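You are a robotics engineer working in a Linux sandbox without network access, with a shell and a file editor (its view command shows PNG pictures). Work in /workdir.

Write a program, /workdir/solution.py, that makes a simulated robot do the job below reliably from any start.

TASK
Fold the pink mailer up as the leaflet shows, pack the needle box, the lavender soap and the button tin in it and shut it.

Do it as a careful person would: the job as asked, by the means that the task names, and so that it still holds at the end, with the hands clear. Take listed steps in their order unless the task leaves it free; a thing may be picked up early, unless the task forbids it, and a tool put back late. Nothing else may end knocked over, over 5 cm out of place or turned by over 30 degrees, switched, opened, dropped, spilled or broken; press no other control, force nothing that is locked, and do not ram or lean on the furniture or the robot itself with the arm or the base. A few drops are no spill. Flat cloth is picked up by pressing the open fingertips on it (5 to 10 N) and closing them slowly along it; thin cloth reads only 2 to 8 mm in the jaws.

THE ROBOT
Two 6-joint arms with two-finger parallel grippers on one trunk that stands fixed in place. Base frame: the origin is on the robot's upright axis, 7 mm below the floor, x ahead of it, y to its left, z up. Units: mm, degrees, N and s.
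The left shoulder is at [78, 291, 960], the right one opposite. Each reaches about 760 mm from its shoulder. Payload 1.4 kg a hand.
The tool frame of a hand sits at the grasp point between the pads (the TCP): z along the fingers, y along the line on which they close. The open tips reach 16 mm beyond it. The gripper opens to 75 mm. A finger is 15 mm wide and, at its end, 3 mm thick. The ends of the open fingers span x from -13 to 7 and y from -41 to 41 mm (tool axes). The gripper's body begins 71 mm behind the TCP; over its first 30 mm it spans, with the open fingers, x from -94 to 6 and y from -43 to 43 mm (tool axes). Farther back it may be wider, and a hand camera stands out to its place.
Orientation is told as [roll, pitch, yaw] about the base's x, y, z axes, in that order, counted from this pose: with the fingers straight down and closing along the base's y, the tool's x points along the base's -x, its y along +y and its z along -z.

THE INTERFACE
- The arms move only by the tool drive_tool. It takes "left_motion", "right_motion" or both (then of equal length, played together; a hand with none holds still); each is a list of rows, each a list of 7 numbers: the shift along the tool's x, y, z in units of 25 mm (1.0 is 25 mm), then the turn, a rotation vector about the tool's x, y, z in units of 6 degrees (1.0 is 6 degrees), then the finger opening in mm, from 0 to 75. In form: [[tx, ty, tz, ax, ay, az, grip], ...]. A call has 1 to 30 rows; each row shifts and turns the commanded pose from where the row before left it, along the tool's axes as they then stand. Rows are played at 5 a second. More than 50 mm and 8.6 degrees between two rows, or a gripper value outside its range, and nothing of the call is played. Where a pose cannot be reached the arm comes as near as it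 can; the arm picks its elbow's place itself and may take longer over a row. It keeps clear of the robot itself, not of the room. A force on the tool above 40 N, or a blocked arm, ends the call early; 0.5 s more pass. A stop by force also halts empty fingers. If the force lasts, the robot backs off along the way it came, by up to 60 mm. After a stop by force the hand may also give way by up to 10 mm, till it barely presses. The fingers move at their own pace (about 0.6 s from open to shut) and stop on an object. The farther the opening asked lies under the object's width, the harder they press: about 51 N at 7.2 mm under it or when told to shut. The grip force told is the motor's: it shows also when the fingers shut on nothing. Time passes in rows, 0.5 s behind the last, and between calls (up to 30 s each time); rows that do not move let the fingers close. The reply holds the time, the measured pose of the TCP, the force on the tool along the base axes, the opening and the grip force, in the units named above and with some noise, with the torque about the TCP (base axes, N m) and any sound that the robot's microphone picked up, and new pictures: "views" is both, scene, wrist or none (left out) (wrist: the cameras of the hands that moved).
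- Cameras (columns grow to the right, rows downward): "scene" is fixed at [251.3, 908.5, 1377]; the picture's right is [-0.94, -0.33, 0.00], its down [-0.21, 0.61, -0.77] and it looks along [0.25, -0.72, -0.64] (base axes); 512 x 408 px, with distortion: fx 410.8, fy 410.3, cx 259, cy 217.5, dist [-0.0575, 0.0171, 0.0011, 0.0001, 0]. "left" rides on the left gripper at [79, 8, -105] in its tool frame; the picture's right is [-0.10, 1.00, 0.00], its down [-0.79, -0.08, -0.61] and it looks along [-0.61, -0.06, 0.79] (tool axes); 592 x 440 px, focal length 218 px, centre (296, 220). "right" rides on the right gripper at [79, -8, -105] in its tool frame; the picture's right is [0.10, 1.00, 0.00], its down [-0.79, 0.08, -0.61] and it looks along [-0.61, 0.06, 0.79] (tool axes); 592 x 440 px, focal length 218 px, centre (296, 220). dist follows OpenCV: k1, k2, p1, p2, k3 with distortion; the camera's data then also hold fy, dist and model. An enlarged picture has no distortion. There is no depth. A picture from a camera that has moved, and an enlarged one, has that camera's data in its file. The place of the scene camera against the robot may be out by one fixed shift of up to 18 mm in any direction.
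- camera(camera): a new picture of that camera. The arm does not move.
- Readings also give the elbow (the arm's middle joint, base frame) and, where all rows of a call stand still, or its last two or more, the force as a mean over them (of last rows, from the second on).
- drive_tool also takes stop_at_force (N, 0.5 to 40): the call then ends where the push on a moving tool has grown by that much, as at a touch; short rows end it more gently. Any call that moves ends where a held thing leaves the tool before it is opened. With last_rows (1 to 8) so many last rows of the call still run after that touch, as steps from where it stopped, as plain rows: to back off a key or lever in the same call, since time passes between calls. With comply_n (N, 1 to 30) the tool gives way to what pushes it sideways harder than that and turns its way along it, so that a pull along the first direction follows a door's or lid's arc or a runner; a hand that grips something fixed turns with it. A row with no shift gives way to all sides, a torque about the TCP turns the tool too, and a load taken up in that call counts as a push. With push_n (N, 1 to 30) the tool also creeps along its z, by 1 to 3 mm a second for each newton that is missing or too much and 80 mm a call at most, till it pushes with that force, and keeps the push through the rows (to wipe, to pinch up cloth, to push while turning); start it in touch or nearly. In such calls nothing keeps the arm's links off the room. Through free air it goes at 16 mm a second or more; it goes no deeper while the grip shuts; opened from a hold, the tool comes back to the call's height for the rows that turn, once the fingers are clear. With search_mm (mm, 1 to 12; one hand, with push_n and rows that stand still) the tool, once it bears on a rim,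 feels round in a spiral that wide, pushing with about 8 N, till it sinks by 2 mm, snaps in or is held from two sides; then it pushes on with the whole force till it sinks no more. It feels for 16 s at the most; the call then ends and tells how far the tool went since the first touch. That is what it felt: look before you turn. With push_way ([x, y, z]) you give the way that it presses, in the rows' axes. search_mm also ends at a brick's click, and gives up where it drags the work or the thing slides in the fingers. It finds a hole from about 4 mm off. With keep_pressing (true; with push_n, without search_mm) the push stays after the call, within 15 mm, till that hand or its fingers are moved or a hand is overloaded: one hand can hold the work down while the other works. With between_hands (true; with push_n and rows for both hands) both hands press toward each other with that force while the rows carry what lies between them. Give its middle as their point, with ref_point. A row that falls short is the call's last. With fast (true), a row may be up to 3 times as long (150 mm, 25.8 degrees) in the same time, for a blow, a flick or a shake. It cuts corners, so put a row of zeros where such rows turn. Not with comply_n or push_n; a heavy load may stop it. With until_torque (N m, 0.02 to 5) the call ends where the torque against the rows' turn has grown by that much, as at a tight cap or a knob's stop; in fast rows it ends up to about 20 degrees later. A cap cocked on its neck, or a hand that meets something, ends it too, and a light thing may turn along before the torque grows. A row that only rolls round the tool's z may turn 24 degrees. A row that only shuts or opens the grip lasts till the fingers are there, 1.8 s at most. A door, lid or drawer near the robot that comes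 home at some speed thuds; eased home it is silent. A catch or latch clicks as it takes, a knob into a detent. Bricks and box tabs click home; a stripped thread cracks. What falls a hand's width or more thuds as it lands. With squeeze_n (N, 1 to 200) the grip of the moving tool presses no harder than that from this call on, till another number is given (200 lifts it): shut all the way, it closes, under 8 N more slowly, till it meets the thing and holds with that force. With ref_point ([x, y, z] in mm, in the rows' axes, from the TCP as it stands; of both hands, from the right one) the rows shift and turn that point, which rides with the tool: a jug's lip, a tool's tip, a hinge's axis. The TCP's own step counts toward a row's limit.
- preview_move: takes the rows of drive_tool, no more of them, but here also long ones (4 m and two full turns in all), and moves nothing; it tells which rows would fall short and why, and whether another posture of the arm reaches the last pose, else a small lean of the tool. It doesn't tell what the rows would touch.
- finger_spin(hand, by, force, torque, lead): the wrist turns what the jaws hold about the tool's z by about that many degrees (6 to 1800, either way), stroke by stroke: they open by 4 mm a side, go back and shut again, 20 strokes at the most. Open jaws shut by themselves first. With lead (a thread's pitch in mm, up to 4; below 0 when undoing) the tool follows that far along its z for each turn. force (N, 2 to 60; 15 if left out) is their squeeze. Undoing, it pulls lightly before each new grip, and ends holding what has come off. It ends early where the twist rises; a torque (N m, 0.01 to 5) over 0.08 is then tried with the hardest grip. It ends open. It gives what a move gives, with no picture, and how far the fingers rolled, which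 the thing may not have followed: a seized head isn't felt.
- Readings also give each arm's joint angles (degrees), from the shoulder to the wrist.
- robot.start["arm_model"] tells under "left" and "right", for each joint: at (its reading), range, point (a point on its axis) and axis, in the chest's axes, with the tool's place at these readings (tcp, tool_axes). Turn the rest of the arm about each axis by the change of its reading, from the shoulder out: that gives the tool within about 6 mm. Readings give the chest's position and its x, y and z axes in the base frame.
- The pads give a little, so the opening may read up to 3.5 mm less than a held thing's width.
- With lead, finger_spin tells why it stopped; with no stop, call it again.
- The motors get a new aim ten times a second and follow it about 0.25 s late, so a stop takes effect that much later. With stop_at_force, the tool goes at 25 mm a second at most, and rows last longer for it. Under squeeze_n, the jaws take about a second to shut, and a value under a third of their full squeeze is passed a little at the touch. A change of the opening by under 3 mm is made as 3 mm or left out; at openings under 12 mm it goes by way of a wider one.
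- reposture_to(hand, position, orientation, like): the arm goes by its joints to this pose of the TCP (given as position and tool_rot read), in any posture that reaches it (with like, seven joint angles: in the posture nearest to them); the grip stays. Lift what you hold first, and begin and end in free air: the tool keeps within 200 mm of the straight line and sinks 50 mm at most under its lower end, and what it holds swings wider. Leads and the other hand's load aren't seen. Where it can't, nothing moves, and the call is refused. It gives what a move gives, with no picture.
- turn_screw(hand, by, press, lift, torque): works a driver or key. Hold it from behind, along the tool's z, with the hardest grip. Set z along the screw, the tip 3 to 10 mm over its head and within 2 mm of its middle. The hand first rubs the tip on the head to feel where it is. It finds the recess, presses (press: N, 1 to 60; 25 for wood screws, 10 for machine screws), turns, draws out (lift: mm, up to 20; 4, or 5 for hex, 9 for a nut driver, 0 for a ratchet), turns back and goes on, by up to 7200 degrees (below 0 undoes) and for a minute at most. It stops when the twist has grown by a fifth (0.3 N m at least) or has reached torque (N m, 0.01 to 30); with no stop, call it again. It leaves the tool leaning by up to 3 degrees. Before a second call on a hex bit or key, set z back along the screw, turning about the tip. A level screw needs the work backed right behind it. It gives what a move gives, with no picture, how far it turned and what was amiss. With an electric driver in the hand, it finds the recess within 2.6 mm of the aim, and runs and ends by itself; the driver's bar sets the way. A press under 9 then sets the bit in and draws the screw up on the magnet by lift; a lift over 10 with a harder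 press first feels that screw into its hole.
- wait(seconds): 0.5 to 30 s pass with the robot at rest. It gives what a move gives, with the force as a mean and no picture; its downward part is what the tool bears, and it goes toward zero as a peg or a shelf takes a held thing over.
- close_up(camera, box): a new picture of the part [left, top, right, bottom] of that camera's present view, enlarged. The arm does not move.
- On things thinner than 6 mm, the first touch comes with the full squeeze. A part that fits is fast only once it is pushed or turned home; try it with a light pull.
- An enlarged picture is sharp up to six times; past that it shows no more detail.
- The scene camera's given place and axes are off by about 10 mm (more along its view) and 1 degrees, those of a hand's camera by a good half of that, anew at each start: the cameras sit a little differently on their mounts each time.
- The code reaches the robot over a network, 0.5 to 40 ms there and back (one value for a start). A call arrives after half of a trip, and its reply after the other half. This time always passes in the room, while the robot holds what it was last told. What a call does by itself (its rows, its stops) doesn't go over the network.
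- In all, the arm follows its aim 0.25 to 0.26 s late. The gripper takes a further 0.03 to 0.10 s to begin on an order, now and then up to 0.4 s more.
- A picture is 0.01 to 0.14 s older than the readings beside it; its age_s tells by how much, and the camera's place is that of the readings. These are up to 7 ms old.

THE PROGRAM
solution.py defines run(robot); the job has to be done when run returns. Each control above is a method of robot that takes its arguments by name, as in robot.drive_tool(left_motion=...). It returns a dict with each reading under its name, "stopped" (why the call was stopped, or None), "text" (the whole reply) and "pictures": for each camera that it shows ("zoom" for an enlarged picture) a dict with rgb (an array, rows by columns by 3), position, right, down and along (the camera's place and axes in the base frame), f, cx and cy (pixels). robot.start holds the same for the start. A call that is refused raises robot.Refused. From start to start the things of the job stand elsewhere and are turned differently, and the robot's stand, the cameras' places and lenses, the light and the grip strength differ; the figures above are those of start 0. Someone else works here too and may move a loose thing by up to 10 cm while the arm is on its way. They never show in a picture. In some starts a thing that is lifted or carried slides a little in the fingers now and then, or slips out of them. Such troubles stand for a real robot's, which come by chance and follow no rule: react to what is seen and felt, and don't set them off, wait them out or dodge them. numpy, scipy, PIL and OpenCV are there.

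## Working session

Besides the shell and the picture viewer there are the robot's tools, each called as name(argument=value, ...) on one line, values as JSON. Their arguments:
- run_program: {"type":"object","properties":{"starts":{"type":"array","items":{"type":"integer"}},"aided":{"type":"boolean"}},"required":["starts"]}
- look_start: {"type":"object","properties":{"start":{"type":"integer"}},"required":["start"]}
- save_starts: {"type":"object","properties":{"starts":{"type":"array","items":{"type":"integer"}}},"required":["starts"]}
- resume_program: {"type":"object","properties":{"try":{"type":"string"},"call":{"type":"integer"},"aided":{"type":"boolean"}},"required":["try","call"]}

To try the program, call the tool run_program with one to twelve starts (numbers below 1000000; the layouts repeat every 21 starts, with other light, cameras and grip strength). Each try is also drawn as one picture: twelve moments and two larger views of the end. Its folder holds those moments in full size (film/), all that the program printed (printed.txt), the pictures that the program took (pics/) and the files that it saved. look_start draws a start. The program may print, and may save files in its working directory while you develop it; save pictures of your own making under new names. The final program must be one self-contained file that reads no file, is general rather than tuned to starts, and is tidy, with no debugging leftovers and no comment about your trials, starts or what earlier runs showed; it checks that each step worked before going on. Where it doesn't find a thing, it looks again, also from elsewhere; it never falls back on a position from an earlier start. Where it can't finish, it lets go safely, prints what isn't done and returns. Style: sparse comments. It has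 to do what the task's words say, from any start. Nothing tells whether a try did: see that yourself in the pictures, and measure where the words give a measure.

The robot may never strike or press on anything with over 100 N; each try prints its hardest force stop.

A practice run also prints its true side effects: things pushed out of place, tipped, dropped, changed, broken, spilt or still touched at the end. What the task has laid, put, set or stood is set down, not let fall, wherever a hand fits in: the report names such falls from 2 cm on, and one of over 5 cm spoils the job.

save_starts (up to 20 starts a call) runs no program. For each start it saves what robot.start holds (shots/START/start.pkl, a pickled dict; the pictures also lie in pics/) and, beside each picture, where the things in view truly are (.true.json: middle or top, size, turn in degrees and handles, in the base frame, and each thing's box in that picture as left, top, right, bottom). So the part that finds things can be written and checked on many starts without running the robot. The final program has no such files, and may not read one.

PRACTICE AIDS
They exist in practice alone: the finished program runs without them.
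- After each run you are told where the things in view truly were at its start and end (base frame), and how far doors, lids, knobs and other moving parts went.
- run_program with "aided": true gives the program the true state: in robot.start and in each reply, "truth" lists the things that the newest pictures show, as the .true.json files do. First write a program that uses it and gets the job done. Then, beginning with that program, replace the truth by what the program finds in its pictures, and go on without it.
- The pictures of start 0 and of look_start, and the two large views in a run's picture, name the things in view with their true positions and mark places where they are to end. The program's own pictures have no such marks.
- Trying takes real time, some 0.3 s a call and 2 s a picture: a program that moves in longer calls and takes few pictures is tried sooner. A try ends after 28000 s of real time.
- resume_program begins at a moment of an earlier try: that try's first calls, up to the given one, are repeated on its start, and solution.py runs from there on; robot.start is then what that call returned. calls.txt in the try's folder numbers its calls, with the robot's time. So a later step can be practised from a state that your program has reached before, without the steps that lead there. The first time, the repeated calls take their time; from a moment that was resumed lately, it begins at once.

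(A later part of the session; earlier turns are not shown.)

resume_program(try="032_start9", call=42, aided=true)

```text
start 9: the program ran to its end; ended at 135 s after 12 calls; force stops 0; side effects: swap box is still touched; picture: runs/034_start9/film.png
truly, at the start (base frame, mm): pink mailer middle [438.0, -27.0, 732.0], turned -31.0 degrees; needle box middle [362.0, -337.0, 746.0], turned 101.0 degrees; pink mailer inside top [440.0, -24.0, 733.0], turned -31.0 degrees; lavender soap middle [268.0, -349.0, 747.0], turned 92.0 degrees; button tin middle [457.0, -325.0, 747.0], turned 97.0 degrees; narrow cream board middle [362.0, -337.0, 734.0], turned 97.0 degrees; pink mailer left front ear middle [287.0, -43.0, 732.0], turned to -0.0 degrees (shut 90.0, open 0.0); pink mailer left wall top middle [288.0, 64.0, 732.0], turned to 0.0 degrees (shut 90.0, open 0.0); pink mailer left outer wall middle [322.0, 43.0, 732.0], turned to -0.0 degrees (shut 90.0, open 0.0); pink mailer left inner wall middle [255.0, 84.0, 732.0], turned to 0.0 degrees (shut 90.0, open 0.0); pink mailer front wall middle [389.0, -107.0, 732.0], turned to 0.0 degrees (shut 90.0, open 0.0); pink mailer left back ear middle [383.0, 113.0, 732.0], turned to 0.0 degrees (shut 90.0, open 0.0); pink mailer right front ear middle [493.0, -168.0, 732.0], turned to -0.0 degrees (shut 90.0, open 0.0); pink mailer back wall middle [486.0, 52.0, 732.0], turned to -0.0 degrees (shut 90.0, open 0.0); pink mailer left lid wing middle [436.0, 189.0, 732.0], turned to 0.0 degrees (shut 90.0, open 0.0); pink mailer right outer wall middle [553.0, -98.0, 732.0], turned to -0.0 degrees (shut 90.0, open 0.0)
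truly, at the end (base frame, mm): pink mailer middle [443.0, -22.0, 732.0], turned -29.0 degrees; needle box middle [362.0, -337.0, 746.0], turned 101.0 degrees; pink mailer inside top [445.0, -18.0, 733.0], turned -29.0 degrees; lavender soap middle [268.0, -349.0, 747.0], turned 92.0 degrees; button tin middle [457.0, -325.0, 747.0], turned 97.0 degrees; pink mailer back wall middle [488.0, 60.0, 732.0], turned to -0.0 degrees (shut 90.0, open 0.0); pink mailer front wall middle [397.0, -103.0, 732.0], turned to 0.1 degrees (shut 90.0, open 0.0); pink mailer left outer wall middle [325.0, 44.0, 732.0], turned to 0.0 degrees (shut 90.0, open 0.0); pink mailer right front ear middle [503.0, -160.0, 732.0], turned to 0.0 degrees (shut 90.0, open 0.0); pink mailer left back ear middle [382.0, 117.0, 732.0], turned to 0.0 degrees (shut 90.0, open 0.0); pink mailer right outer wall middle [560.0, -87.0, 732.0], turned to 0.0 degrees (shut 90.0, open 0.0); pink mailer left front ear middle [293.0, -43.0, 732.0], turned to 0.0 degrees (shut 90.0, open 0.0); pink mailer right back ear middle [592.0, 0.0, 732.0], turned to 0.0 degrees (shut 90.0, open 0.0); pink mailer left wall top middle [290.0, 64.0, 732.0], turned to -0.0 degrees (shut 90.0, open 0.0); narrow cream board middle [362.0, -337.0, 734.0], turned 97.0 degrees; pink mailer lid middle [533.0, 139.0, 732.0], turned to 0.0 degrees (shut 90.0, open 0.0)
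truly, parts that move: pink mailer left front ear turns from 90 (shut) to 0 (open) degrees: -0 at the start, -0 to -0 on the way, 0 at the end; pink mailer left wall top turns from 90 (shut) to 0 (open) degrees: 0 at the start, 0 to 0 on the way, -0 at the end; pink mailer left outer wall turns from 90 (shut) to 0 (open) degrees: -0 at the start, -0 to -0 on the way, 0 at the end; pink mailer left inner wall turns from 90 (shut) to 0 (open) degrees: 0 at the start, 0 to 0 on the way, 0 at the end; pink mailer front wall turns from 90 (shut) to 0 (open) degrees: 0 at the start, 0 to 10.2 on the way, 0.1 at the end; pink mailer left back ear turns from 90 (shut) to 0 (open) degrees: 0 at the start, 0 to 0 on the way, 0 at the end; pink mailer right front ear turns from 90 (shut) to 0 (open) degrees: -0 at the start, -0 to -0 on the way, 0 at the end; pink mailer back wall turns from 90 (shut) to 0 (open) degrees: -0 at the start, -0 to -0 on the way, -0 at the end
   plan [22, 25, 42, 24] 27 (1, 'right', True)
2 down r [  38.3 -139.3   -4. ] e [ 3.3  0.4 -2.6] F [-1.2 -3.6  4.6]  T [438, -27, 732] y-31 
[[-1.  0. -0.]
 [-0.  1.  0.]
 [-0. -0. -1.]]
3 in r [  38.5 -134.    -3.3] e [ 3.5 -2.3  0.8] F [-0.2 -8.4  5.7]  T [438, -27, 732] y-31 
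4 in r [  39.5 -132.1   -3.1] e [ 4.5 -0.4  0.9] F [ -0.6 -15.7   4.5]  T [438, -27, 732] y-31 
[[-1.  0. -0.]
 [ 0.  1. -0.]
 [ 0. -0. -1.]]
5 3.0 r [  45.9 -122.7    7.5] e [10.9  8.6  4.6] F [  0.7 -10.7  -4.7]  T [442, -22, 732] y-29 front=6
6 6.0 r [  46.1 -121.7   10. ] e [11.1  8.9  3.2] F [ 2.1 -9.4 -4.2]  T [443, -22, 732] y-29 front=8
7 10.0 r [  46.1 -121.3   13. ] e [11.1  8.1  1.1] F [  0.7 -11.3  -3. ]  T [443, -22, 732] y-29 front=10
8 16.0 r [ 59.7 -50.6  50.8] e [24.7 76.9 31.5] F [ 0.3  1.5 -1.7]  T [443, -22, 732] y-29 
9 25.0 r [ 52.9 -56.6  54.9] e [17.9 66.6 24.8] F [-0.4  0.2 -1.1]  T [443, -22, 732] y-29 
10 40.0 r [ 47.  -69.7  61.2] e [12.  42.9 15.2] F [-1.3 -0.4 -2.8]  T [443, -22, 732] y-29 
12  T [443, -22, 732] y-29 
== state a call 54
```

```bash
cd /workdir && cat > exp/e22.py <<'E'
def run(robot):
    rig,H,m=resume(robot,'032_start9/cal')
    for F in (6,9,12):
        shapes = [m.folded({'front': angle}) for angle in (0, 8, 20, 35, 50)]
        st=[prying(shapes,('front',(u,-129.3),(0,-1)),F) for u in (-35,35)]
        for s in st:
            for p,f in zip(s[2:],(F,F,F*.8,F*.6)): a=p['shape']['front']-10;p['push']=m.way(0,cos(a),-sin(a))*f;p['step']=25
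        _, arm, path = H.prepare(st, [(0,20),(30,20),(-30,20)], 28)
        show(rig,H.holder,m,'holder')
        H.follow(arm, path[:2] + [dict(push=-3 * Z, rows=2)]);show(rig,arm,m,'down')
        inward = m.way(0,1)
        touching = vec(*(path[1]['at'] + 8 * inward)[:2], arm.tip[2])
        rig.move(arm, dict(at=touching, step=3), dict(push=5*inward - 3 * Z, rows=3),dict(push=F*inward - 3 * Z, rows=2),views='scene');show(rig,arm,m,'in')
        rig.move(arm,*path[2:],views='scene');show(rig,arm,m,F)
        rig.move(arm, dict(at=path[-1]['at'] - 45 * inward, push=0 * Z, step=10))
        peek(H)
        if m['front']>3: break
    keep(H,'a')
E
./build.sh exp/e22.py && python3 exp/dry.py
```

```text
   plan [6, 4, 23, 4] 8 (1, 'right', True)
6  
   plan [10, 8, 26, 8] 5 (1, 'right', False)
11  
   plan [14, 14, 31, 13] 10 (1, 'right', False)
16  
== state a call 58
dry ok, sim time 32
```

resume_program(try="032_start9", call=42, aided=true)

```text
start 9: the program ran to its end; ended at 146 s after 16 calls; force stops 0; side effects: swap box is still touched; picture: runs/035_start9/film.png
truly, at the start (base frame, mm): pink mailer middle [438.0, -27.0, 732.0], turned -31.0 degrees; needle box middle [362.0, -337.0, 746.0], turned 101.0 degrees; pink mailer inside top [440.0, -24.0, 733.0], turned -31.0 degrees; lavender soap middle [268.0, -349.0, 747.0], turned 92.0 degrees; button tin middle [457.0, -325.0, 747.0], turned 97.0 degrees; narrow cream board middle [362.0, -337.0, 734.0], turned 97.0 degrees; pink mailer left front ear middle [287.0, -43.0, 732.0], turned to -0.0 degrees (shut 90.0, open 0.0); pink mailer left wall top middle [288.0, 64.0, 732.0], turned to 0.0 degrees (shut 90.0, open 0.0); pink mailer left outer wall middle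 [322.0, 43.0, 732.0], turned to -0.0 degrees (shut 90.0, open 0.0); pink mailer left inner wall middle [255.0, 84.0, 732.0], turned to 0.0 degrees (shut 90.0, open 0.0); pink mailer front wall middle [389.0, -107.0, 732.0], turned to 0.0 degrees (shut 90.0, open 0.0); pink mailer left back ear middle [383.0, 113.0, 732.0], turned to 0.0 degrees (shut 90.0, open 0.0); pink mailer right front ear middle [493.0, -168.0, 732.0], turned to -0.0 degrees (shut 90.0, open 0.0); pink mailer back wall middle [486.0, 52.0, 732.0], turned to -0.0 degrees (shut 90.0, open 0.0); pink mailer left lid wing middle [436.0, 189.0, 732.0], turned to 0.0 degrees (shut 90.0, open 0.0); pink mailer right outer wall middle [553.0, -98.0, 732.0], turned to -0.0 degrees (shut 90.0, open 0.0)
truly, at the end (base frame, mm): pink mailer middle [440.0, -25.0, 732.0], turned -30.0 degrees; needle box middle [362.0, -337.0, 746.0], turned 101.0 degrees; pink mailer inside top [442.0, -21.0, 733.0], turned -30.0 degrees; lavender soap middle [268.0, -349.0, 747.0], turned 92.0 degrees; button tin middle [457.0, -325.0, 747.0], turned 97.0 degrees; pink mailer back wall middle [487.0, 56.0, 732.0], turned to 0.0 degrees (shut 90.0, open 0.0); pink mailer front wall middle [394.0, -105.0, 732.0], turned to 0.5 degrees (shut 90.0, open 0.0); pink mailer right front ear middle [498.0, -164.0, 732.0], turned to 0.0 degrees (shut 90.0, open 0.0); pink mailer left outer wall middle [323.0, 43.0, 732.0], turned to 0.0 degrees (shut 90.0, open 0.0); pink mailer left back ear middle [382.0, 115.0, 732.0], turned to 0.0 degrees (shut 90.0, open 0.0); pink mailer right outer wall middle [557.0, -93.0, 732.0], turned to 0.0 degrees (shut 90.0, open 0.0); pink mailer left front ear middle [290.0, -44.0, 732.0],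 turned to 0.0 degrees (shut 90.0, open 0.0); pink mailer right back ear middle [590.0, -6.0, 732.0], turned to 0.0 degrees (shut 90.0, open 0.0); pink mailer left wall top middle [289.0, 63.0, 732.0], turned to 0.0 degrees (shut 90.0, open 0.0); pink mailer lid middle [533.0, 135.0, 732.0], turned to -0.0 degrees (shut 90.0, open 0.0); pink mailer right wall top middle [591.0, -113.0, 732.0], turned to -0.0 degrees (shut 90.0, open 0.0)
truly, parts that move: pink mailer left front ear turns from 90 (shut) to 0 (open) degrees: -0 at the start, -0 to -0 on the way, 0 at the end; pink mailer left wall top turns from 90 (shut) to 0 (open) degrees: 0 at the start, 0 to 0 on the way, 0 at the end; pink mailer left outer wall turns from 90 (shut) to 0 (open) degrees: -0 at the start, -0 to -0 on the way, 0 at the end; pink mailer left inner wall turns from 90 (shut) to 0 (open) degrees: 0 at the start, 0 to 0 on the way, 0 at the end; pink mailer front wall turns from 90 (shut) to 0 (open) degrees: 0 at the start, 0 to 0.5 on the way, 0.5 at the end; pink mailer left back ear turns from 90 (shut) to 0 (open) degrees: 0 at the start, 0 to 0 on the way, 0 at the end; pink mailer right front ear turns from 90 (shut) to 0 (open) degrees: -0 at the start, -0 to -0 on the way, 0 at the end; pink mailer back wall turns from 90 (shut) to 0 (open) degrees: -0 at the start, -0 to -0 on the way, 0 at the end
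   plan [6, 4, 23, 4] 8 (1, 'right', True)
1 holder l [-12.   14.4  -7. ] e [-12.   -5.6  -8.4] F [-0.2  1.6 30.3]  T [438, -27, 732] y-31 
2 down r [  37.7 -140.2   -3.9] e [ 2.7 -0.5 -2.5] F [-2.3 -3.8  3.9]  T [438, -27, 732] y-31 
3 in r [  38.4 -133.9   -3.4] e [ 3.4 -2.2  0.6] F [-1.1 -9.2  5.4]  T [438, -27, 732] y-31 
4 6 r [ 46.4 -83.6  54.7] e [11.4 19.8 -0.1] F [-3.3 -4.5  0.3]  T [438, -27, 732] y-31 
6  T [438, -27, 732] y-31 
   plan [10, 8, 28, 8] 5 (1, 'right', False)
6 holder l [-11.7  14.1  -7.2] e [-12.3  -5.9  -8.6] F [-0.5  0.8 29.3]  T [438, -27, 732] y-31 
7 down r [  35.7 -142.7   -4.1] e [ 0.7 -3.  -2.7] F [-1.2 -2.7  4.2]  T [438, -27, 732] y-31 
8 in r [  36.9 -134.1   -3.2] e [ 1.9 -2.4  0.9] F [ -2.6 -12.3   5. ]  T [438, -27, 732] y-31 
9 9 r [ 44.8 -78.5  61. ] e [ 9.8 24.7  6.4] F [-0.8 -1.8 -1. ]  T [438, -27, 732] y-31 
11  T [438, -27, 732] y-31 
   plan [14, 14, 33, 13] 10 (1, 'right', False)
11 holder l [-11.6  14.2  -7.2] e [-12.2  -5.8  -8.6] F [-1.8  0.4 30.6]  T [438, -27, 732] y-31 
12 down r [  35.7 -141.9   -4. ] e [ 0.7 -2.2 -2.6] F [-1.8 -3.2  4.4]  T [438, -27, 732] y-31 
13 in r [  37.6 -132.    -3.1] e [ 2.6 -0.3  0.9] F [ -1.8 -17.    5.2]  T [438, -27, 732] y-31 
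14 12 r [ 45.5 -72.4  63.1] e [10.5 30.8  8.4] F [-1.  -2.7 -1.1]  T [440, -25, 732] y-30 
16  T [440, -25, 732] y-30 
== state a call 58
```

```bash
cd /workdir
python3 - <<'E'
s=open('src/30_model.py').read()
s=s.replace("# x, y, z, tilt about u, tilt about v, yaw, the creases","# x, y, z, yaw, roll about the front crease, the creases")
s=s.replace("return self.state[5]","return self.state[3]").replace("self.state[6 + CREASES","self.state[5 + CREASES")
s=s.replace("        copy.state[:4] = *self.at(0, HALF_DEPTH * (cos(angle) - 1), HALF_DEPTH * sin(angle)), angle\n","        copy.state[4] = angle\n")
s=s.replace('''        turns, shifts = [self.axes @ turn([*self.state[3:5], 0])], [self.centre]
        for name, angle in zip(CREASES, self.state[6:]):''','''        turns = [self.axes @ turn(X * self.state[4])]
        shifts = [self.at(0, -HALF_DEPTH, 0) + HALF_DEPTH * turns[0][:, 1]]
        for name, angle in zip(CREASES, self.state[5:]):''')
s=s.replace('''    @property
    def yaw(self):''','''    @property
    def table(self):
        return self.state[2] - CARD / 2

    @property
    def yaw(self):''')
open('src/30_model.py','w').write(s)
s=open('src/40_vision.py').read()
s=s.replace("Mailer([*grid[i, j], 0, 0, yaw] + [0] * len(CREASES))","Mailer([*grid[i, j], yaw, 0] + [0] * len(CREASES))")
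s=s.replace("blank.state[:6], rig.scene_mount = values[:6], values[6:12]","blank.state[:4], rig.scene_mount = values[:4], values[4:10]").replace("values[12:].reshape(2, 2, 6)","values[10:].reshape(2, 2, 6)")
s=s.replace("np.r_[blank.state[:6], np.zeros(30)]","np.r_[blank.state[:4], np.zeros(30)]").replace("np.r_[30, 30, 12, 0, 0, 5,","np.r_[30, 30, 12, 5,")
open('src/40_vision.py','w').write(s)
s=open('exp/dbg.py').read()
s=s.replace("+(f't{m.state[3:5]} ' if abs(m.state[3:5]).max()>.5 else '')","").replace("Mailer([*m['centre'],0,0,m['yaw']]","Mailer([*m['centre'],m['yaw'],0]")
s=s.replace("Mailer(more['m']))","Mailer(more['m'] if len(more['m'])==21 else more['m'][[0,1,2,5,4,*range(6,22)]]))").replace("H.mailer.state[5]=t['yaw']","H.mailer.state[3]=t['yaw']+H.twist")
s=s.replace("    if path.startswith('008'):","    H.twist=more.get('twist',-1.6 if 'start9' in path else 0)\n    if path.startswith('008'):")
s=s.replace("bias=H.bias)","bias=H.bias,twist=H.twist)").replace("print('bias',H.bias,fmt(m))","H.twist=wrap(m.yaw-rig.robot.T['pink mailer']['yaw']);print('bias',H.bias,round(H.twist,1),fmt(m))")
open('exp/dbg.py','w').write(s)
s=open('exp/feas.py').read()
s=s.replace("742,0,0,pose[2]]","742,pose[2],0]")
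open('exp/feas.py','w').write(s)
s=open('src/60_work.py').read()
s=s.replace("mailer.centre[2] - CARD / 2","mailer.table")
open('src/60_work.py','w').write(s)
s=open('src/55_strokes.py').read()
s=s.replace('''        face = cos(angle) * normal - sin(angle) * outward
        return (place - (cos(angle) * outward + sin(angle) * normal) * reach
                - face * (thickness(tools, face) + CARD / 2 + gap))
''','''        face, back = cos(angle) * normal - sin(angle) * outward, cos(angle) * outward + sin(angle) * normal
        tip = place - back * reach - face * (thickness(tools, face) + CARD / 2 + gap)
        sunk = np.maximum(shape.table + thickness(tools, -Z) - tip[..., 2:], 0)
        return tip + back * sunk / np.maximum(back[..., 2:], 0.3)
''')
s=s.replace('''    return [point(shapes[0], 14, 22), point(shapes[0], 8, -CARD / 2)] + [
        point(shape, 0, -1, push=-force * rim(shape, edge)[1], touch=[edge[0]]) for shape in shapes[1:]]''','''    lifting = [point(shape, 0, -1, push=-force * rim(shape, edge)[1], touch=[edge[0]]) for shape in shapes[1:]]
    return [point(shapes[0], 14, 22), point(shapes[0], 8, -CARD / 2), *lifting, point(shapes[-1], 15, 0, push=0 * Z)]''')
s=s.replace("steady=6, step=6,","steady=6, step=15,")
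open('src/55_strokes.py','w').write(s)
E
cat > src/70_job.py <<'E'
# ---------------------------------------------------------------- the job

FLOOR_SPOTS = [(0, 0), (45, 0), (-45, 0), (0, -35), (70, -35), (-70, -35)]


def angles(start, end, step=18):
    return np.linspace(start, end, int(abs(end - start) / step) + 2)


def lid_edges():
    return [(('wing', s), (s * 100, 229.4), (s * 0.34, 0.94)) for s in (-1, 1)]


class Job(Hands):
    def pry(self, strokes, spots):
        _, arm, path = self.prepare(strokes, spots, 18)
        self.follow(arm, path[:2] + [dict(push=-3 * Z, rows=2)])
        inward = unit(path[2]['push'] * [1, 1, 0])
        touching = vec(*(path[1]['at'] + 8 * inward)[:2], arm.tip[2])
        self.rig.move(arm, dict(at=touching, step=3), dict(push=path[2]['push'] + inward - 3 * Z, rows=3))
        self.rig.move(arm, *path[2:-1], dict(rows=5))
        self.note(arm, 'top')
        self.rig.move(arm, path[-1])

    def shove(self, strokes, spots, release, hold=14, extra=2.5):
        """Fold a crease as far as a stroke goes, dwell there and ease back by some of its points."""
        _, arm, path = self.prepare(strokes, spots, hold)
        self.follow(arm, path + [dict(push=path[-1]['push'] + extra * unit(path[-1]['push']), rows=2), dict(rows=15)])
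        self.note(arm, 'top')
        self.rig.move(arm, *[dict(point, push=0 * Z, step=20) for point in path[::-1][:release + 1]])

    def start_lid(self):
        shapes = [self.mailer.folded({'back': angle}) for angle in (0, 1, 5, 22, 38)]
        self.pry([prying(shapes, ('tuck', (u, 307.5), (0, 1)), 4.5) for u in (-40, 40)], FLOOR_SPOTS)

    def start_front(self):
        shapes = [self.mailer] + [self.mailer.rolled(angle).folded({'back': 8}) for angle in angles(0, 55)]
        self.shove([shoving(shapes, edge, 1, step=20) for edge in lid_edges()],
                   [(u, -108) for u in (30, -30, 70, -70)], 9, extra=0)

    def raise_back(self):
        shapes = [self.mailer.folded({'back': angle}) for angle in angles(self.mailer['back'], 90)]
        self.shove([shoving(shapes, edge, 1.4, step=20) for edge in lid_edges()],
                   [(u, v) for v in (-20, 0) for u in (0, 60, -60)], 4, extra=0)

    def fold_back(self):
        shapes = [self.mailer.folded({'back': angle}) for angle in angles(self.mailer['back'], 140)]
        self.shove([shoving(shapes, edge, 1.4, step=20) for edge in lid_edges()],
                   [(s * u, v) for u, v in ((160, -10), (195, 0), (225, 0)) for s in (-1, 1)], 4, 25, 0.4)

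    def fold_front(self):
        shapes = [self.mailer.folded({'front': angle}) for angle in angles(self.mailer['front'], 140)]
        self.shove([shoving(shapes, ('front', (u, -129.3), (0, -1)), 3.5) for u in (-35, 35)],
                   [(0, 18), (30, 18), (-30, 18), (60, 18), (-60, 18)], 4, 18)


E
cat > exp/e20.py <<'E'
def run(robot):
    rig,H,m=resume(robot,'032_start9/cal')
    def step(f,**dry):
        getattr(H,f)()
        if f=='start_front': H.let_go()
        peek(H,f);keep(H,f)
        if DRY:
            for k,v in dry.items(): m[k]=v
    step('start_lid',lid=11)
    if m['lid']<5: return
    step('start_front',front=28)
    step('fold_front',front=81)
    step('raise_back',back=50)
    step('fold_back',back=81)
E
./build.sh exp/e20.py && time python3 exp/dry.py
```

```text
   plan [10, '-', 31, '-'] 12 (0, 'left', True)
6 start_lid 
== state start_lid call 48
   plan [1, '-', '-', '-'] 1 (0, 'left', True)
13 start_front 
== state start_front call 55
   plan [2, 2, 2, 2] 3 (1, 'right', True)
20 fold_front 
== state fold_front call 62
   plan [1, '-', 86, '-'] 13 (0, 'left', True)
28 raise_back 
== state raise_back call 70
   plan [1, 3, 3, 26] 13 (0, 'left', True)
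34 fold_back 
== state fold_back call 76
dry ok, sim time 114
real	0m8.407s
user	0m12.092s
sys	0m0.192s
```

resume_program(try="032_start9", call=42, aided=true)

```text
start 9: the program ran to its end; ended at 131 s after 7 calls; force stops 0; side effects: swap box is still touched; picture: runs/036_start9/film.png
truly, at the start (base frame, mm): pink mailer middle [438.0, -27.0, 732.0], turned -31.0 degrees; needle box middle [362.0, -337.0, 746.0], turned 101.0 degrees; pink mailer inside top [440.0, -24.0, 733.0], turned -31.0 degrees; lavender soap middle [268.0, -349.0, 747.0], turned 92.0 degrees; button tin middle [457.0, -325.0, 747.0], turned 97.0 degrees; narrow cream board middle [362.0, -337.0, 734.0], turned 97.0 degrees; pink mailer left front ear middle [287.0, -43.0, 732.0], turned to -0.0 degrees (shut 90.0, open 0.0); pink mailer left wall top middle [288.0, 64.0, 732.0], turned to 0.0 degrees (shut 90.0, open 0.0); pink mailer left outer wall middle [322.0, 43.0, 732.0], turned to -0.0 degrees (shut 90.0, open 0.0); pink mailer left inner wall middle [255.0, 84.0, 732.0], turned to 0.0 degrees (shut 90.0, open 0.0); pink mailer front wall middle [389.0, -107.0, 732.0], turned to 0.0 degrees (shut 90.0, open 0.0); pink mailer left back ear middle [383.0, 113.0, 732.0], turned to 0.0 degrees (shut 90.0, open 0.0); pink mailer right front ear middle [493.0, -168.0, 732.0], turned to -0.0 degrees (shut 90.0, open 0.0); pink mailer back wall middle [486.0, 52.0, 732.0], turned to -0.0 degrees (shut 90.0, open 0.0); pink mailer left lid wing middle [436.0, 189.0, 732.0], turned to 0.0 degrees (shut 90.0, open 0.0); pink mailer right outer wall middle [553.0, -98.0, 732.0], turned to -0.0 degrees (shut 90.0, open 0.0)
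truly, at the end (base frame, mm): pink mailer middle [438.0, -28.0, 732.0], turned -31.0 degrees; pink mailer inside top [440.0, -24.0, 733.0], turned -31.0 degrees; lavender soap middle [268.0, -349.0, 747.0], turned 92.0 degrees; button tin middle [457.0, -325.0, 747.0], turned 97.0 degrees; pink mailer front wall middle [389.0, -107.0, 732.0], turned to 0.0 degrees (shut 90.0, open 0.0); pink mailer back wall middle [486.0, 52.0, 732.0], turned to 0.0 degrees (shut 90.0, open 0.0); pink mailer left outer wall middle [322.0, 43.0, 732.0], turned to 0.0 degrees (shut 90.0, open 0.0); pink mailer right outer wall middle [553.0, -98.0, 732.0], turned to 0.0 degrees (shut 90.0, open 0.0); pink mailer left back ear middle [383.0, 113.0, 732.0], turned to 0.0 degrees (shut 90.0, open 0.0); pink mailer left front ear middle [287.0, -43.0, 732.0], turned to 0.0 degrees (shut 90.0, open 0.0); pink mailer right back ear middle [588.0, -12.0, 732.0], turned to 0.0 degrees (shut 90.0, open 0.0); pink mailer right front ear middle [493.0, -168.0, 732.0], turned to 0.0 degrees (shut 90.0, open 0.0); pink mailer left wall top middle [288.0, 64.0, 732.0], turned to -0.0 degrees (shut 90.0, open 0.0); pink mailer right wall top middle [587.0, -119.0, 732.0], turned to -0.0 degrees (shut 90.0, open 0.0); pink mailer tuck flap middle [579.0, 205.0, 733.0], turned to 0.2 degrees (shut 90.0, open 0.0); pink mailer lid middle [534.0, 130.0, 732.0], turned to 0.3 degrees (shut 90.0, open 0.0)
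truly, parts that move: pink mailer left front ear turns from 90 (shut) to 0 (open) degrees: -0 at the start, -0 to -0 on the way, 0 at the end; pink mailer left wall top turns from 90 (shut) to 0 (open) degrees: 0 at the start, 0 to 0 on the way, -0 at the end; pink mailer left outer wall turns from 90 (shut) to 0 (open) degrees: -0 at the start, -0 to -0 on the way, 0 at the end; pink mailer left inner wall turns from 90 (shut) to 0 (open) degrees: 0 at the start, 0 to 0 on the way, 0 at the end; pink mailer front wall turns from 90 (shut) to 0 (open) degrees: 0 at the start, 0 to 0 on the way, 0 at the end; pink mailer left back ear turns from 90 (shut) to 0 (open) degrees: 0 at the start, 0 to 0 on the way, 0 at the end; pink mailer right front ear turns from 90 (shut) to 0 (open) degrees: -0 at the start, -0 to -0 on the way, 0 at the end; pink mailer back wall turns from 90 (shut) to 0 (open) degrees: -0 at the start, -0 to -0 on the way, 0 at the end
   plan [10, '-', 31, '-'] 12 (0, 'left', True)
5 top l [-44.7 229.7 137.3] e [ -4.7 -25.4 -16.8] F [7.2 1.5 1.1]  T [438, -28, 732] y-31 
7 start_lid T [438, -28, 732] y-31 
== state start_lid call 49
```

```bash
cd /workdir && cat > exp/e23.py <<'E'
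def run(robot):
    rig,H,m=resume(robot,'036_start9/start_lid')
    for k in CREASES: m[k]=0
    def rep(arm,tag):
        if DRY: return
        t=m.folded({k:rig.robot.T[k]['now'] for k in('back','lid','tuck') if k in rig.robot.T});e=m.local(t.on('tuck',-40,307.5)[0])
        print(tag,'t',rig.reply['t'],'ang',[float(t[k]) for k in('back','lid','tuck')],'tip',m.local(arm.tip),'tip-edge',(m.local(arm.tip)-e)[1:],'z',(arm.pose[1][:,2]@m.axes*57.3)[:2])
    for F,step,wait in ((4.5,4,5),(4.5,15,1),(7,15,3)):
        shapes = [m.folded({'back': angle}) for angle in (0, 1, 5, 16)]
        _, arm, path = H.prepare([prying(shapes,('tuck',(-40,307.5),(0,1)),F)], FLOOR_SPOTS, 18)
        H.follow(arm, path[:2] + [dict(push=-3 * Z, rows=2)])
        inward = unit(path[2]['push'] * [1, 1, 0])
        touching = vec(*(path[1]['at'] + 8 * inward)[:2], arm.tip[2])
        rig.move(arm, dict(at=touching, step=3), dict(push=path[2]['push'] + inward - 3 * Z, rows=3),views='scene');rep(arm,f'{F} {step} in')
        rig.move(arm,*[dict(p,step=step) for p in path[2:-1]],views='scene');rep(arm,'up')
        for i in range(wait): rig.move(arm,dict(rows=12),views='scene');rep(arm,'hold')
        rig.move(arm,path[-1])
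E
./build.sh exp/e23.py && time python3 exp/dry.py
```

```text
   plan [6, '-'] 1 (0, 'left', False)
   plan [6, '-'] 1 (0, 'left', False)
   plan [8, '-'] 3 (0, 'left', False)
dry ok, sim time 55
real	0m0.885s
user	0m0.935s
sys	0m0.099s
```

resume_program(try="036_start9", call=49, aided=true)

```text
start 9: the program ran to its end; ended at 180 s after 21 calls; force stops 0; side effects: swap box is still touched; picture: runs/037_start9/film.png
truly, at the start (base frame, mm): pink mailer middle [438.0, -27.0, 732.0], turned -31.0 degrees; needle box middle [362.0, -337.0, 746.0], turned 101.0 degrees; pink mailer inside top [440.0, -24.0, 733.0], turned -31.0 degrees; lavender soap middle [268.0, -349.0, 747.0], turned 92.0 degrees; button tin middle [457.0, -325.0, 747.0], turned 97.0 degrees; narrow cream board middle [362.0, -337.0, 734.0], turned 97.0 degrees; pink mailer left front ear middle [287.0, -43.0, 732.0], turned to -0.0 degrees (shut 90.0, open 0.0); pink mailer left wall top middle [288.0, 64.0, 732.0], turned to 0.0 degrees (shut 90.0, open 0.0); pink mailer left outer wall middle [322.0, 43.0, 732.0], turned to -0.0 degrees (shut 90.0, open 0.0); pink mailer left inner wall middle [255.0, 84.0, 732.0], turned to 0.0 degrees (shut 90.0, open 0.0); pink mailer front wall middle [389.0, -107.0, 732.0], turned to 0.0 degrees (shut 90.0, open 0.0); pink mailer left back ear middle [383.0, 113.0, 732.0], turned to 0.0 degrees (shut 90.0, open 0.0); pink mailer right front ear middle [493.0, -168.0, 732.0], turned to -0.0 degrees (shut 90.0, open 0.0); pink mailer back wall middle [486.0, 52.0, 732.0], turned to -0.0 degrees (shut 90.0, open 0.0); pink mailer left lid wing middle [436.0, 189.0, 732.0], turned to 0.0 degrees (shut 90.0, open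 0.0); pink mailer right outer wall middle [553.0, -98.0, 732.0], turned to -0.0 degrees (shut 90.0, open 0.0)
truly, at the end (base frame, mm): pink mailer middle [437.0, -29.0, 732.0], turned -31.0 degrees; pink mailer inside top [439.0, -26.0, 733.0], turned -31.0 degrees; lavender soap middle [268.0, -349.0, 747.0], turned 92.0 degrees; button tin middle [457.0, -325.0, 747.0], turned 97.0 degrees; pink mailer back wall middle [485.0, 51.0, 732.0], turned to 0.7 degrees (shut 90.0, open 0.0); pink mailer front wall middle [389.0, -109.0, 732.0], turned to 0.0 degrees (shut 90.0, open 0.0); pink mailer tuck flap middle [577.0, 204.0, 732.0], turned to 0.4 degrees (shut 90.0, open 0.0); pink mailer left outer wall middle [321.0, 40.0, 732.0], turned to 0.0 degrees (shut 90.0, open 0.0); pink mailer right outer wall middle [553.0, -99.0, 732.0], turned to 0.0 degrees (shut 90.0, open 0.0); pink mailer left back ear middle [381.0, 111.0, 732.0], turned to -0.0 degrees (shut 90.0, open 0.0); pink mailer left front ear middle [287.0, -46.0, 732.0], turned to 0.0 degrees (shut 90.0, open 0.0); pink mailer right back ear middle [587.0, -13.0, 732.0], turned to -0.0 degrees (shut 90.0, open 0.0); pink mailer right front ear middle [493.0, -170.0, 732.0], turned to 0.0 degrees (shut 90.0, open 0.0); pink mailer lid middle [532.0, 129.0, 732.0], turned to -1.1 degrees (shut 90.0, open 0.0); pink mailer left lid wing middle [434.0, 187.0, 733.0], turned to 0.9 degrees (shut 90.0, open 0.0); pink mailer left wall top middle [287.0, 61.0, 732.0], turned to -0.0 degrees (shut 90.0, open 0.0)
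truly, parts that move: pink mailer left front ear turns from 90 (shut) to 0 (open) degrees: -0 at the start, -0 to -0 on the way, 0 at the end; pink mailer left wall top turns from 90 (shut) to 0 (open) degrees: 0 at the start, 0 to 0 on the way, -0 at the end; pink mailer left outer wall turns from 90 (shut) to 0 (open) degrees: -0 at the start, -0 to -0 on the way, 0 at the end; pink mailer left inner wall turns from 90 (shut) to 0 (open) degrees: 0 at the start, 0 to 0 on the way, 0 at the end; pink mailer front wall turns from 90 (shut) to 0 (open) degrees: 0 at the start, 0 to 0 on the way, 0 at the end; pink mailer left back ear turns from 90 (shut) to 0 (open) degrees: 0 at the start, 0 to 0 on the way, -0 at the end; pink mailer right front ear turns from 90 (shut) to 0 (open) degrees: -0 at the start, -0 to -0 on the way, 0 at the end; pink mailer back wall turns from 90 (shut) to 0 (open) degrees: -0 at the start, -0 to 8.2 on the way, 0.7 at the end
   plan [6, '-'] 1 (0, 'left', False)
4.5 4 in t 135.2 ang [0.0, 0.3, 0.2] tip [-43.6 308.   -1. ] tip-edge [ 0.5 -2.1] z [8.8 0.3]
up t 139.7 ang [8.0, 8.8, 3.4] tip [-44.  298.4  63.4] tip-edge [ 0.4 -1.9] z [8.8 0.3]
hold t 142.7 ang [8.0, 8.8, 3.4] tip [-44.1 298.3  63.6] tip-edge [ 0.4 -1.7] z [8.8 0.3]
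hold t 145.6 ang [8.0, 8.8, 3.4] tip [-44.1 298.3  63.6] tip-edge [ 0.4 -1.7] z [8.8 0.3]
hold t 148.5 ang [8.0, 8.8, 3.4] tip [-44.1 298.3  63.6] tip-edge [ 0.4 -1.7] z [8.8 0.3]
hold t 151.4 ang [8.0, 8.8, 3.4] tip [-44.2 298.3  63.6] tip-edge [ 0.4 -1.7] z [8.8 0.3]
hold t 154.4 ang [8.0, 8.8, 3.4] tip [-44.2 298.3  63.6] tip-edge [ 0.4 -1.7] z [8.8 0.3]
   plan [6, '-'] 1 (0, 'left', False)
4.5 15 in t 159.0 ang [0.5, -0.8, 0.5] tip [-42.1 307.7  -0.8] tip-edge [ 0.2 -1.1] z [9.2 0.4]
up t 160.9 ang [8.2, 8.8, 3.3] tip [-42.3 297.7  65.3] tip-edge [-0.  -0.8] z [9.2 0.4]
hold t 163.8 ang [8.2, 8.9, 3.4] tip [-42.5 297.5  65.7] tip-edge [-0.1 -0.8] z [9.1 0.4]
   plan [8, '-'] 3 (0, 'left', False)
7 15 in t 168.5 ang [0.7, -1.2, 0.5] tip [-42.9 306.   -0.9] tip-edge [-1.5 -0.9] z [8.8 0.4]
up t 170.4 ang [7.2, 9.5, 4.0] tip [-44.1 295.3  64. ] tip-edge [-2.6 -0.8] z [8.6 0. ]
hold t 173.3 ang [7.2, 9.5, 4.1] tip [-44.3 295.2  64.3] tip-edge [-2.7 -0.6] z [8.5 0.1]
hold t 176.3 ang [7.2, 9.5, 4.1] tip [-44.4 295.1  64.3] tip-edge [-2.7 -0.6] z [8.5 0.1]
hold t 179.2 ang [7.2, 9.5, 4.1] tip [-44.5 295.1  64.3] tip-edge [-2.8 -0.6] z [8.5 0.1]
```

```bash
cd /workdir
cat > /tmp/t.py <<'E'
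def run(robot):
    rig,H,m=resume(robot,'032_start9/cal')
    for A in ((0, 1, 5, 22, 38),(0, 2, 5, 10, 22, 35, 48)):
        shapes = [m.folded({'back': angle}) for angle in A]
        c,path=H.planner.stroke(rig.left,prying(shapes,('tuck',(-40,307.5),(0,1)),4.5))
        for p in path: print(m.local(p['at']),'z',p['axes'][:,2]@m.axes*57,'x',p['axes'][:,0]@m.axes,p['q'].round(),p.get('push',0*Z)@m.axes)
E
./build.sh /tmp/t.py; python3 exp/dry.py; sed -n 43,49p runs/036_start9/calls.txt | cut -c1-200
```

```text
[-40.  323.9  22. ] z [  9.9  -0.  -56.1] x [-1.   0.  -0.2] [-5. 70. 41. 60. -5. 27.] [0. 0. 0.]
[-40.  317.9  -1.4] z [  9.9  -0.  -56.1] x [-1.   0.  -0.2] [-6. 71. 45. 55. -5. 27.] [0. 0. 0.]
[-40.  309.8   3.4] z [  9.9  -0.  -56.1] x [-1.   0.  -0.2] [-6. 69. 48. 54. -4. 26.] [ 0.  -4.5 -0.1]
[-40.  308.4  21. ] z [  9.9  -0.  -56.1] x [-1.   0.  -0.2] [-6. 67. 47. 56. -4. 26.] [-0.  -4.5 -0.4]
[-40.  290.2  93.4] z [  7.    7.  -56.1] x [-1.   0.  -0.1] [-11.  61.  43.  66.   4.  22.] [-0.  -4.2 -1.7]
[-40.  255.  154.1] z [  9.7  16.9 -53.6] x [-1.   0.  -0.2] [-18.  48.  56.  62.  14.  16.] [-0.  -3.5 -2.8]
[-40.  266.8 164.3] z [  9.7  16.9 -53.6] x [-1.   0.  -0.2] [-17.  49.  52.  64.  14.  18.] [0. 0. 0.]
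[-40.  323.9  22. ] z [  9.9  -0.  -56.1] x [-1.   0.  -0.2] [-5. 70. 41. 60. -5. 27.] [0. 0. 0.]
[-40.  317.9  -1.4] z [  9.9  -0.  -56.1] x [-1.   0.  -0.2] [-6. 71. 45. 55. -5. 27.] [0. 0. 0.]
[-40.  309.5   7.8] z [  9.9  -0.  -56.1] x [-1.   0.  -0.2] [-6. 69. 48. 55. -4. 26.] [-0.  -4.5 -0.2]
[-40.  308.4  21. ] z [  9.9  -0.  -56.1] x [-1.   0.  -0.2] [-6. 67. 47. 56. -4. 26.] [-0.  -4.5 -0.4]
[-40.  305.7  42.9] z [  7.    7.  -56.1] x [-1.   0.  -0.1] [-9. 65. 47. 58.  4. 23.] [-0.  -4.4 -0.8]
[-40.  290.2  93.4] z [  7.    7.  -56.1] x [-1.   0.  -0.1] [-11.  61.  43.  66.   4.  22.] [-0.  -4.2 -1.7]
[-40.  262.7 143.4] z [  7.    7.  -56.1] x [-1.   0.  -0.1] [-14.  58.  38.  75.   4.  19.] [ 0.  -3.7 -2.6]
[-40.  224.9 186. ] z [  9.7  16.9 -53.6] x [-1.   0.  -0.2] [-22.  46.  51.  69.  15.  13.] [ 0.  -3.  -3.3]
[-40.  234.9 198.2] z [  9.7  16.9 -53.6] x [-1.   0.  -0.2] [-20.  48.  46.  72.  15.  14.] [0. 0. 0.]
dry ok, sim time 0
43 119.0 s drive_tool
44 123.9 s drive_tool
45 125.6 s drive_tool
46 129.7 s drive_tool
47 129.8 s camera
48 130.7 s drive_tool
49 130.7 s camera
```

```bash
cd /workdir
python3 - <<'E'
s=open('src/55_strokes.py').read()
old=s[s.index("def prying"):]
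new='''def prying(shapes, edge, force):
    """A stroke that presses the fingers' flat side against the edge of a flat panel and so lifts it."""
    level = rim(shapes[0], edge)[1]
    options = np.array([attitude(-Z, np.cross(Z, level * side)) @ spin(Y, lean)
                        for side in (-1, 1) for lean in range(-30, 31, 5)])

    def point(shape, out, up, **more):
        place, outward, _ = rim(shape, edge)
        return dict(at=lambda tools: place + 3 * level + out * outward + (up + 7 * abs(tools[..., 2:, 0])) * Z,
                    shape=shape, options=options, wish=lambda tools: (tools[..., 2, 0] / 0.25) ** 2,
                    steady=100, step=12, **more)

    lifting = [point(shape, 0, -1, push=-force * rim(shape, edge)[1], touch=[edge[0]]) for shape in shapes[1:]]
    return [point(shapes[0], 14, 22), point(shapes[0], 8, -CARD / 2), *lifting, point(shapes[-1], 15, 0, push=0 * Z)]


'''
s=s.replace(old,new)
open('src/55_strokes.py','w').write(s)
s=open('src/70_job.py').read()
s=s.replace("self.prepare(strokes, spots, 18)","self.prepare(strokes, spots, 26)").replace("{'back': angle}) for angle in (0, 1, 5, 22, 38)]","{'lid': angle}) for angle in (0, 1, 12, 24, 36)]").replace("(0, 1)), 4.5)","(0, 1)), 8.5)")
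open('src/70_job.py','w').write(s)
E
./build.sh exp/e20.py && time python3 exp/dry.py
```

```text
   plan [12, '-', 37, '-'] 15 (0, 'left', True)
6 start_lid 
== state start_lid call 48
   plan [1, '-', '-', '-'] 1 (0, 'left', True)
13 start_front 
== state start_front call 55
   plan [2, 2, 2, 2] 3 (1, 'right', True)
20 fold_front 
== state fold_front call 62
   plan [1, '-', 86, '-'] 13 (0, 'left', True)
28 raise_back 
== state raise_back call 70
   plan [1, 3, 3, 26] 13 (0, 'left', True)
34 fold_back 
== state fold_back call 76
dry ok, sim time 113
real	0m9.725s
user	0m13.706s
sys	0m0.210s
```

resume_program(try="032_start9", call=42, aided=true)

```text
start 9: the program ran to its end; ended at 131 s after 7 calls; force stops 0; side effects: swap box is still touched; picture: runs/038_start9/film.png
truly, at the start (base frame, mm): pink mailer middle [438.0, -27.0, 732.0], turned -31.0 degrees; needle box middle [362.0, -337.0, 746.0], turned 101.0 degrees; pink mailer inside top [440.0, -24.0, 733.0], turned -31.0 degrees; lavender soap middle [268.0, -349.0, 747.0], turned 92.0 degrees; button tin middle [457.0, -325.0, 747.0], turned 97.0 degrees; narrow cream board middle [362.0, -337.0, 734.0], turned 97.0 degrees; pink mailer left front ear middle [287.0, -43.0, 732.0], turned to -0.0 degrees (shut 90.0, open 0.0); pink mailer left wall top middle [288.0, 64.0, 732.0], turned to 0.0 degrees (shut 90.0, open 0.0); pink mailer left outer wall middle [322.0, 43.0, 732.0], turned to -0.0 degrees (shut 90.0, open 0.0); pink mailer left inner wall middle [255.0, 84.0, 732.0], turned to 0.0 degrees (shut 90.0, open 0.0); pink mailer front wall middle [389.0, -107.0, 732.0], turned to 0.0 degrees (shut 90.0, open 0.0); pink mailer left back ear middle [383.0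, 113.0, 732.0], turned to 0.0 degrees (shut 90.0, open 0.0); pink mailer right front ear middle [493.0, -168.0, 732.0], turned to -0.0 degrees (shut 90.0, open 0.0); pink mailer back wall middle [486.0, 52.0, 732.0], turned to -0.0 degrees (shut 90.0, open 0.0); pink mailer left lid wing middle [436.0, 189.0, 732.0], turned to 0.0 degrees (shut 90.0, open 0.0); pink mailer right outer wall middle [553.0, -98.0, 732.0], turned to -0.0 degrees (shut 90.0, open 0.0)
truly, at the end (base frame, mm): pink mailer middle [438.0, -28.0, 732.0], turned -31.0 degrees; pink mailer inside top [440.0, -24.0, 733.0], turned -31.0 degrees; button tin middle [457.0, -325.0, 747.0], turned 97.0 degrees; pink mailer back wall middle [486.0, 52.0, 732.0], turned to -0.0 degrees (shut 90.0, open 0.0); pink mailer front wall middle [389.0, -107.0, 732.0], turned to 0.0 degrees (shut 90.0, open 0.0); pink mailer tuck flap middle [579.0, 205.0, 739.0], turned to 0.2 degrees (shut 90.0, open 0.0); pink mailer left outer wall middle [322.0, 43.0, 732.0], turned to 0.0 degrees (shut 90.0, open 0.0); pink mailer right outer wall middle [553.0, -98.0, 732.0], turned to 0.0 degrees (shut 90.0, open 0.0); pink mailer left back ear middle [383.0, 113.0, 732.0], turned to 0.0 degrees (shut 90.0, open 0.0); pink mailer left front ear middle [287.0, -43.0, 732.0], turned to 0.0 degrees (shut 90.0, open 0.0); pink mailer right back ear middle [588.0, -12.0, 732.0], turned to 0.0 degrees (shut 90.0, open 0.0); pink mailer right front ear middle [493.0, -168.0, 732.0], turned to 0.0 degrees (shut 90.0, open 0.0); pink mailer lid middle [534.0, 130.0, 735.0], turned to 2.9 degrees (shut 90.0, open 0.0); pink mailer left wall top middle [288.0, 63.0, 732.0], turned to -0.0 degrees (shut 90.0, open 0.0); pink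 mailer left lid wing middle [436.0, 189.0, 735.0], turned to 0.1 degrees (shut 90.0, open 0.0); pink mailer right wall top middle [587.0, -119.0, 732.0], turned to -0.0 degrees (shut 90.0, open 0.0)
truly, parts that move: pink mailer left front ear turns from 90 (shut) to 0 (open) degrees: -0 at the start, -0 to -0 on the way, 0 at the end; pink mailer left wall top turns from 90 (shut) to 0 (open) degrees: 0 at the start, 0 to 0 on the way, -0 at the end; pink mailer left outer wall turns from 90 (shut) to 0 (open) degrees: -0 at the start, -0 to -0 on the way, 0 at the end; pink mailer left inner wall turns from 90 (shut) to 0 (open) degrees: 0 at the start, 0 to 0 on the way, 0 at the end; pink mailer front wall turns from 90 (shut) to 0 (open) degrees: 0 at the start, 0 to 0 on the way, 0 at the end; pink mailer left back ear turns from 90 (shut) to 0 (open) degrees: 0 at the start, 0 to 0 on the way, 0 at the end; pink mailer right front ear turns from 90 (shut) to 0 (open) degrees: -0 at the start, -0 to -0 on the way, 0 at the end; pink mailer back wall turns from 90 (shut) to 0 (open) degrees: -0 at the start, -0 to 8.2 on the way, -0 at the end
   plan [12, '-', 37, '-'] 15 (0, 'left', True)
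5 top l [-44.1 280.6  98. ] e [-4.1  4.1 -6.7] F [2.2 9.2 0.7]  T [438, -28, 732] y-31 back=8 lid=19 tuck=8
7 start_lid T [438, -28, 732] y-31 lid=3
== state start_lid call 49
```

```bash
cd /workdir && sed -i 's/(0, 1, 12, 24, 36)/(0, 1, 18, 36, 54)/' src/70_job.py && ./build.sh exp/e20.py && python3 exp/dry.py | tail -1
```

```text
dry ok, sim time 114
```

resume_program(try="032_start9", call=42, aided=true)

```text
start 9: the program crashed; ended at 205 s after 29 calls; force stops 1, the hardest at 40 N; side effects: swap box is still touched; picture: runs/039_start9/film.png
truly, at the start (base frame, mm): pink mailer middle [438.0, -27.0, 732.0], turned -31.0 degrees; needle box middle [362.0, -337.0, 746.0], turned 101.0 degrees; pink mailer inside top [440.0, -24.0, 733.0], turned -31.0 degrees; lavender soap middle [268.0, -349.0, 747.0], turned 92.0 degrees; button tin middle [457.0, -325.0, 747.0], turned 97.0 degrees; narrow cream board middle [362.0, -337.0, 734.0], turned 97.0 degrees; pink mailer left front ear middle [287.0, -43.0, 732.0], turned to -0.0 degrees (shut 90.0, open 0.0); pink mailer left wall top middle [288.0, 64.0, 732.0], turned to 0.0 degrees (shut 90.0, open 0.0); pink mailer left outer wall middle [322.0, 43.0, 732.0], turned to -0.0 degrees (shut 90.0, open 0.0); pink mailer left inner wall middle [255.0, 84.0, 732.0], turned to 0.0 degrees (shut 90.0, open 0.0); pink mailer front wall middle [389.0, -107.0, 732.0], turned to 0.0 degrees (shut 90.0, open 0.0); pink mailer left back ear middle [383.0, 113.0, 732.0], turned to 0.0 degrees (shut 90.0, open 0.0); pink mailer right front ear middle [493.0, -168.0, 732.0], turned to -0.0 degrees (shut 90.0, open 0.0); pink mailer back wall middle [486.0, 52.0, 732.0], turned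 to -0.0 degrees (shut 90.0, open 0.0); pink mailer left lid wing middle [436.0, 189.0, 732.0], turned to 0.0 degrees (shut 90.0, open 0.0); pink mailer right outer wall middle [553.0, -98.0, 732.0], turned to -0.0 degrees (shut 90.0, open 0.0)
truly, at the end (base frame, mm): pink mailer middle [438.0, -27.0, 732.0], turned -32.0 degrees; needle box middle [361.0, -337.0, 746.0], turned 100.0 degrees; pink mailer inside top [440.0, -24.0, 733.0], turned -32.0 degrees; lavender soap middle [268.0, -349.0, 747.0], turned 92.0 degrees; pink mailer left lid wing middle [437.0, 188.0, 744.0], turned to -1.5 degrees (shut 90.0, open 0.0); pink mailer right outer wall middle [553.0, -98.0, 732.0], turned to 0.0 degrees (shut 90.0, open 0.0); pink mailer right front ear middle [507.0, -144.0, 766.0], turned to -0.5 degrees (shut 90.0, open 0.0); pink mailer front wall middle [405.0, -81.0, 767.0], turned to 79.9 degrees (shut 90.0, open 0.0); pink mailer right wall top middle [587.0, -119.0, 732.0], turned to -0.0 degrees (shut 90.0, open 0.0); pink mailer right back ear middle [589.0, -13.0, 732.0], turned to 0.0 degrees (shut 90.0, open 0.0); pink mailer tuck flap middle [579.0, 201.0, 765.0], turned to 0.1 degrees (shut 90.0, open 0.0); pink mailer back wall middle [487.0, 52.0, 732.0], turned to -0.0 degrees (shut 90.0, open 0.0); pink mailer lid middle [534.0, 128.0, 745.0], turned to 13.6 degrees (shut 90.0, open 0.0); pink mailer left back ear middle [384.0, 114.0, 732.0], turned to 0.0 degrees (shut 90.0, open 0.0); pink mailer right inner wall middle [620.0, -140.0, 732.0], turned to -0.0 degrees (shut 90.0, open 0.0); pink mailer left front ear middle [303.0, -17.0, 766.0], turned to -0.5 degrees (shut 90.0, open 0.0)
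truly, parts that move: pink mailer left front ear turns from 90 (shut) to 0 (open) degrees: -0 at the start, -11.3 to -0 on the way, -0.5 at the end; pink mailer left wall top turns from 90 (shut) to 0 (open) degrees: 0 at the start, 0 to 0 on the way, 0 at the end; pink mailer left outer wall turns from 90 (shut) to 0 (open) degrees: -0 at the start, -0 to 0.3 on the way, 0 at the end; pink mailer left inner wall turns from 90 (shut) to 0 (open) degrees: 0 at the start, 0 to 0 on the way, 0 at the end; pink mailer front wall turns from 90 (shut) to 0 (open) degrees: 0 at the start, 0 to 140.6 on the way, 79.9 at the end; pink mailer left back ear turns from 90 (shut) to 0 (open) degrees: 0 at the start, -0.1 to 0 on the way, 0 at the end; pink mailer right front ear turns from 90 (shut) to 0 (open) degrees: -0 at the start, -11.3 to -0 on the way, -0.5 at the end; pink mailer back wall turns from 90 (shut) to 0 (open) degrees: -0 at the start, -3.2 to 5.4 on the way, -0 at the end
.8]  T [438, -28, 732] y-31 lid=47 tuck=9
7 start_lid T [438, -28, 732] y-31 lid=16
== state start_lid call 49
   plan [1, 68, '-', '-'] 1 (0, 'left', True)
12 top l [-96.5  62.  244.2] e [-0.6 -3.   0.9] F [ 0.6  1.7 -2.3]  T [438, -28, 733] y-31 t1 front=1 back=-3
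15 start_front T [438, -28, 735] y-31 front=7 back=-3 lid=7 w-=-2
== state start_front call 57
   plan [3, 2, 3, 2] 4 (1, 'right', True)
22 top r [ 36.7 -13.1  36.4] e [ 1.7 -2.8 -3.2] F [-1.5 -9.   8.4]  T [438, -27, 732] y-32 front=141 lid=14 fe-=-11 fe+=-11
24 fold_front T [438, -27, 732] y-32 front=80 lid=14
== state fold_front call 66
   plan [1, '-', '-', '-'] 15 (0, 'left', True)
   ## STOP 29 stopped in row 17 (left hand): the force on the tool passed its limit at 40 N (the readings are from after the stop); the commanded pose is now the measured one
Traceback (most recent call last):
  File "solution.py", line 1233, in run
    step('raise_back',back=50)
    ~~~~^^^^^^^^^^^^^^^^^^^^^^
  File "solution.py", line 1224, in step
    getattr(H,f)()
    ~~~~~~~~~~~~^^
  File "solution.py", line 1131, in raise_back
    self.shove([shoving(shapes, edge, 1.4, step=20) for edge in lid_edges()],
    ~~~~~~~~~~^^^^^^^^^^^^^^^^^^^^^^^^^^^^^^^^^^^^^^^^^^^^^^^^^^^^^^^^^^^^^^^
  File "solution.py", line 1116, in shove
    self.follow(arm, path + [dict(push=path[-1]['push'] + extra * unit(path[-1]['push']), rows=2), dict(rows=15)])
    ~~~~~~~~~~~^^^^^^^^^^^^^^^^^^^^^^^^^^^^^^^^^^^^^^^^^^^^^^^^^^^^^^^^^^^^^^^^^^^^^^^^^^^^^^^^^^^^^^^^^^^^^^^^^^^
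  File "solution.py", line 1086, in follow
    self.rig.move(arm, *self.travel(arm, path[0]['q'], path[0].get('grip', 0)), *path)
    ~~~~~~~~~~~~~^^^^^^^^^^^^^^^^^^^^^^^^^^^^^^^^^^^^^^^^^^^^^^^^^^^^^^^^^^^^^^^^^^^^^
  File "solution.py", line 257, in move
    self.move_together({arm: path}, **options)
    ~~~~~~~~~~~~~~~~~~^^^^^^^^^^^^^^^^^^^^^^^^
  File "solution.py", line 274, in move_together
    raise Trouble(hitch)
<run_path>.Trouble: stopped in row 17 (left hand): the force on the tool passed its limit at 40 N (the readings are from after the stop); the commanded pose is now the measured one
```

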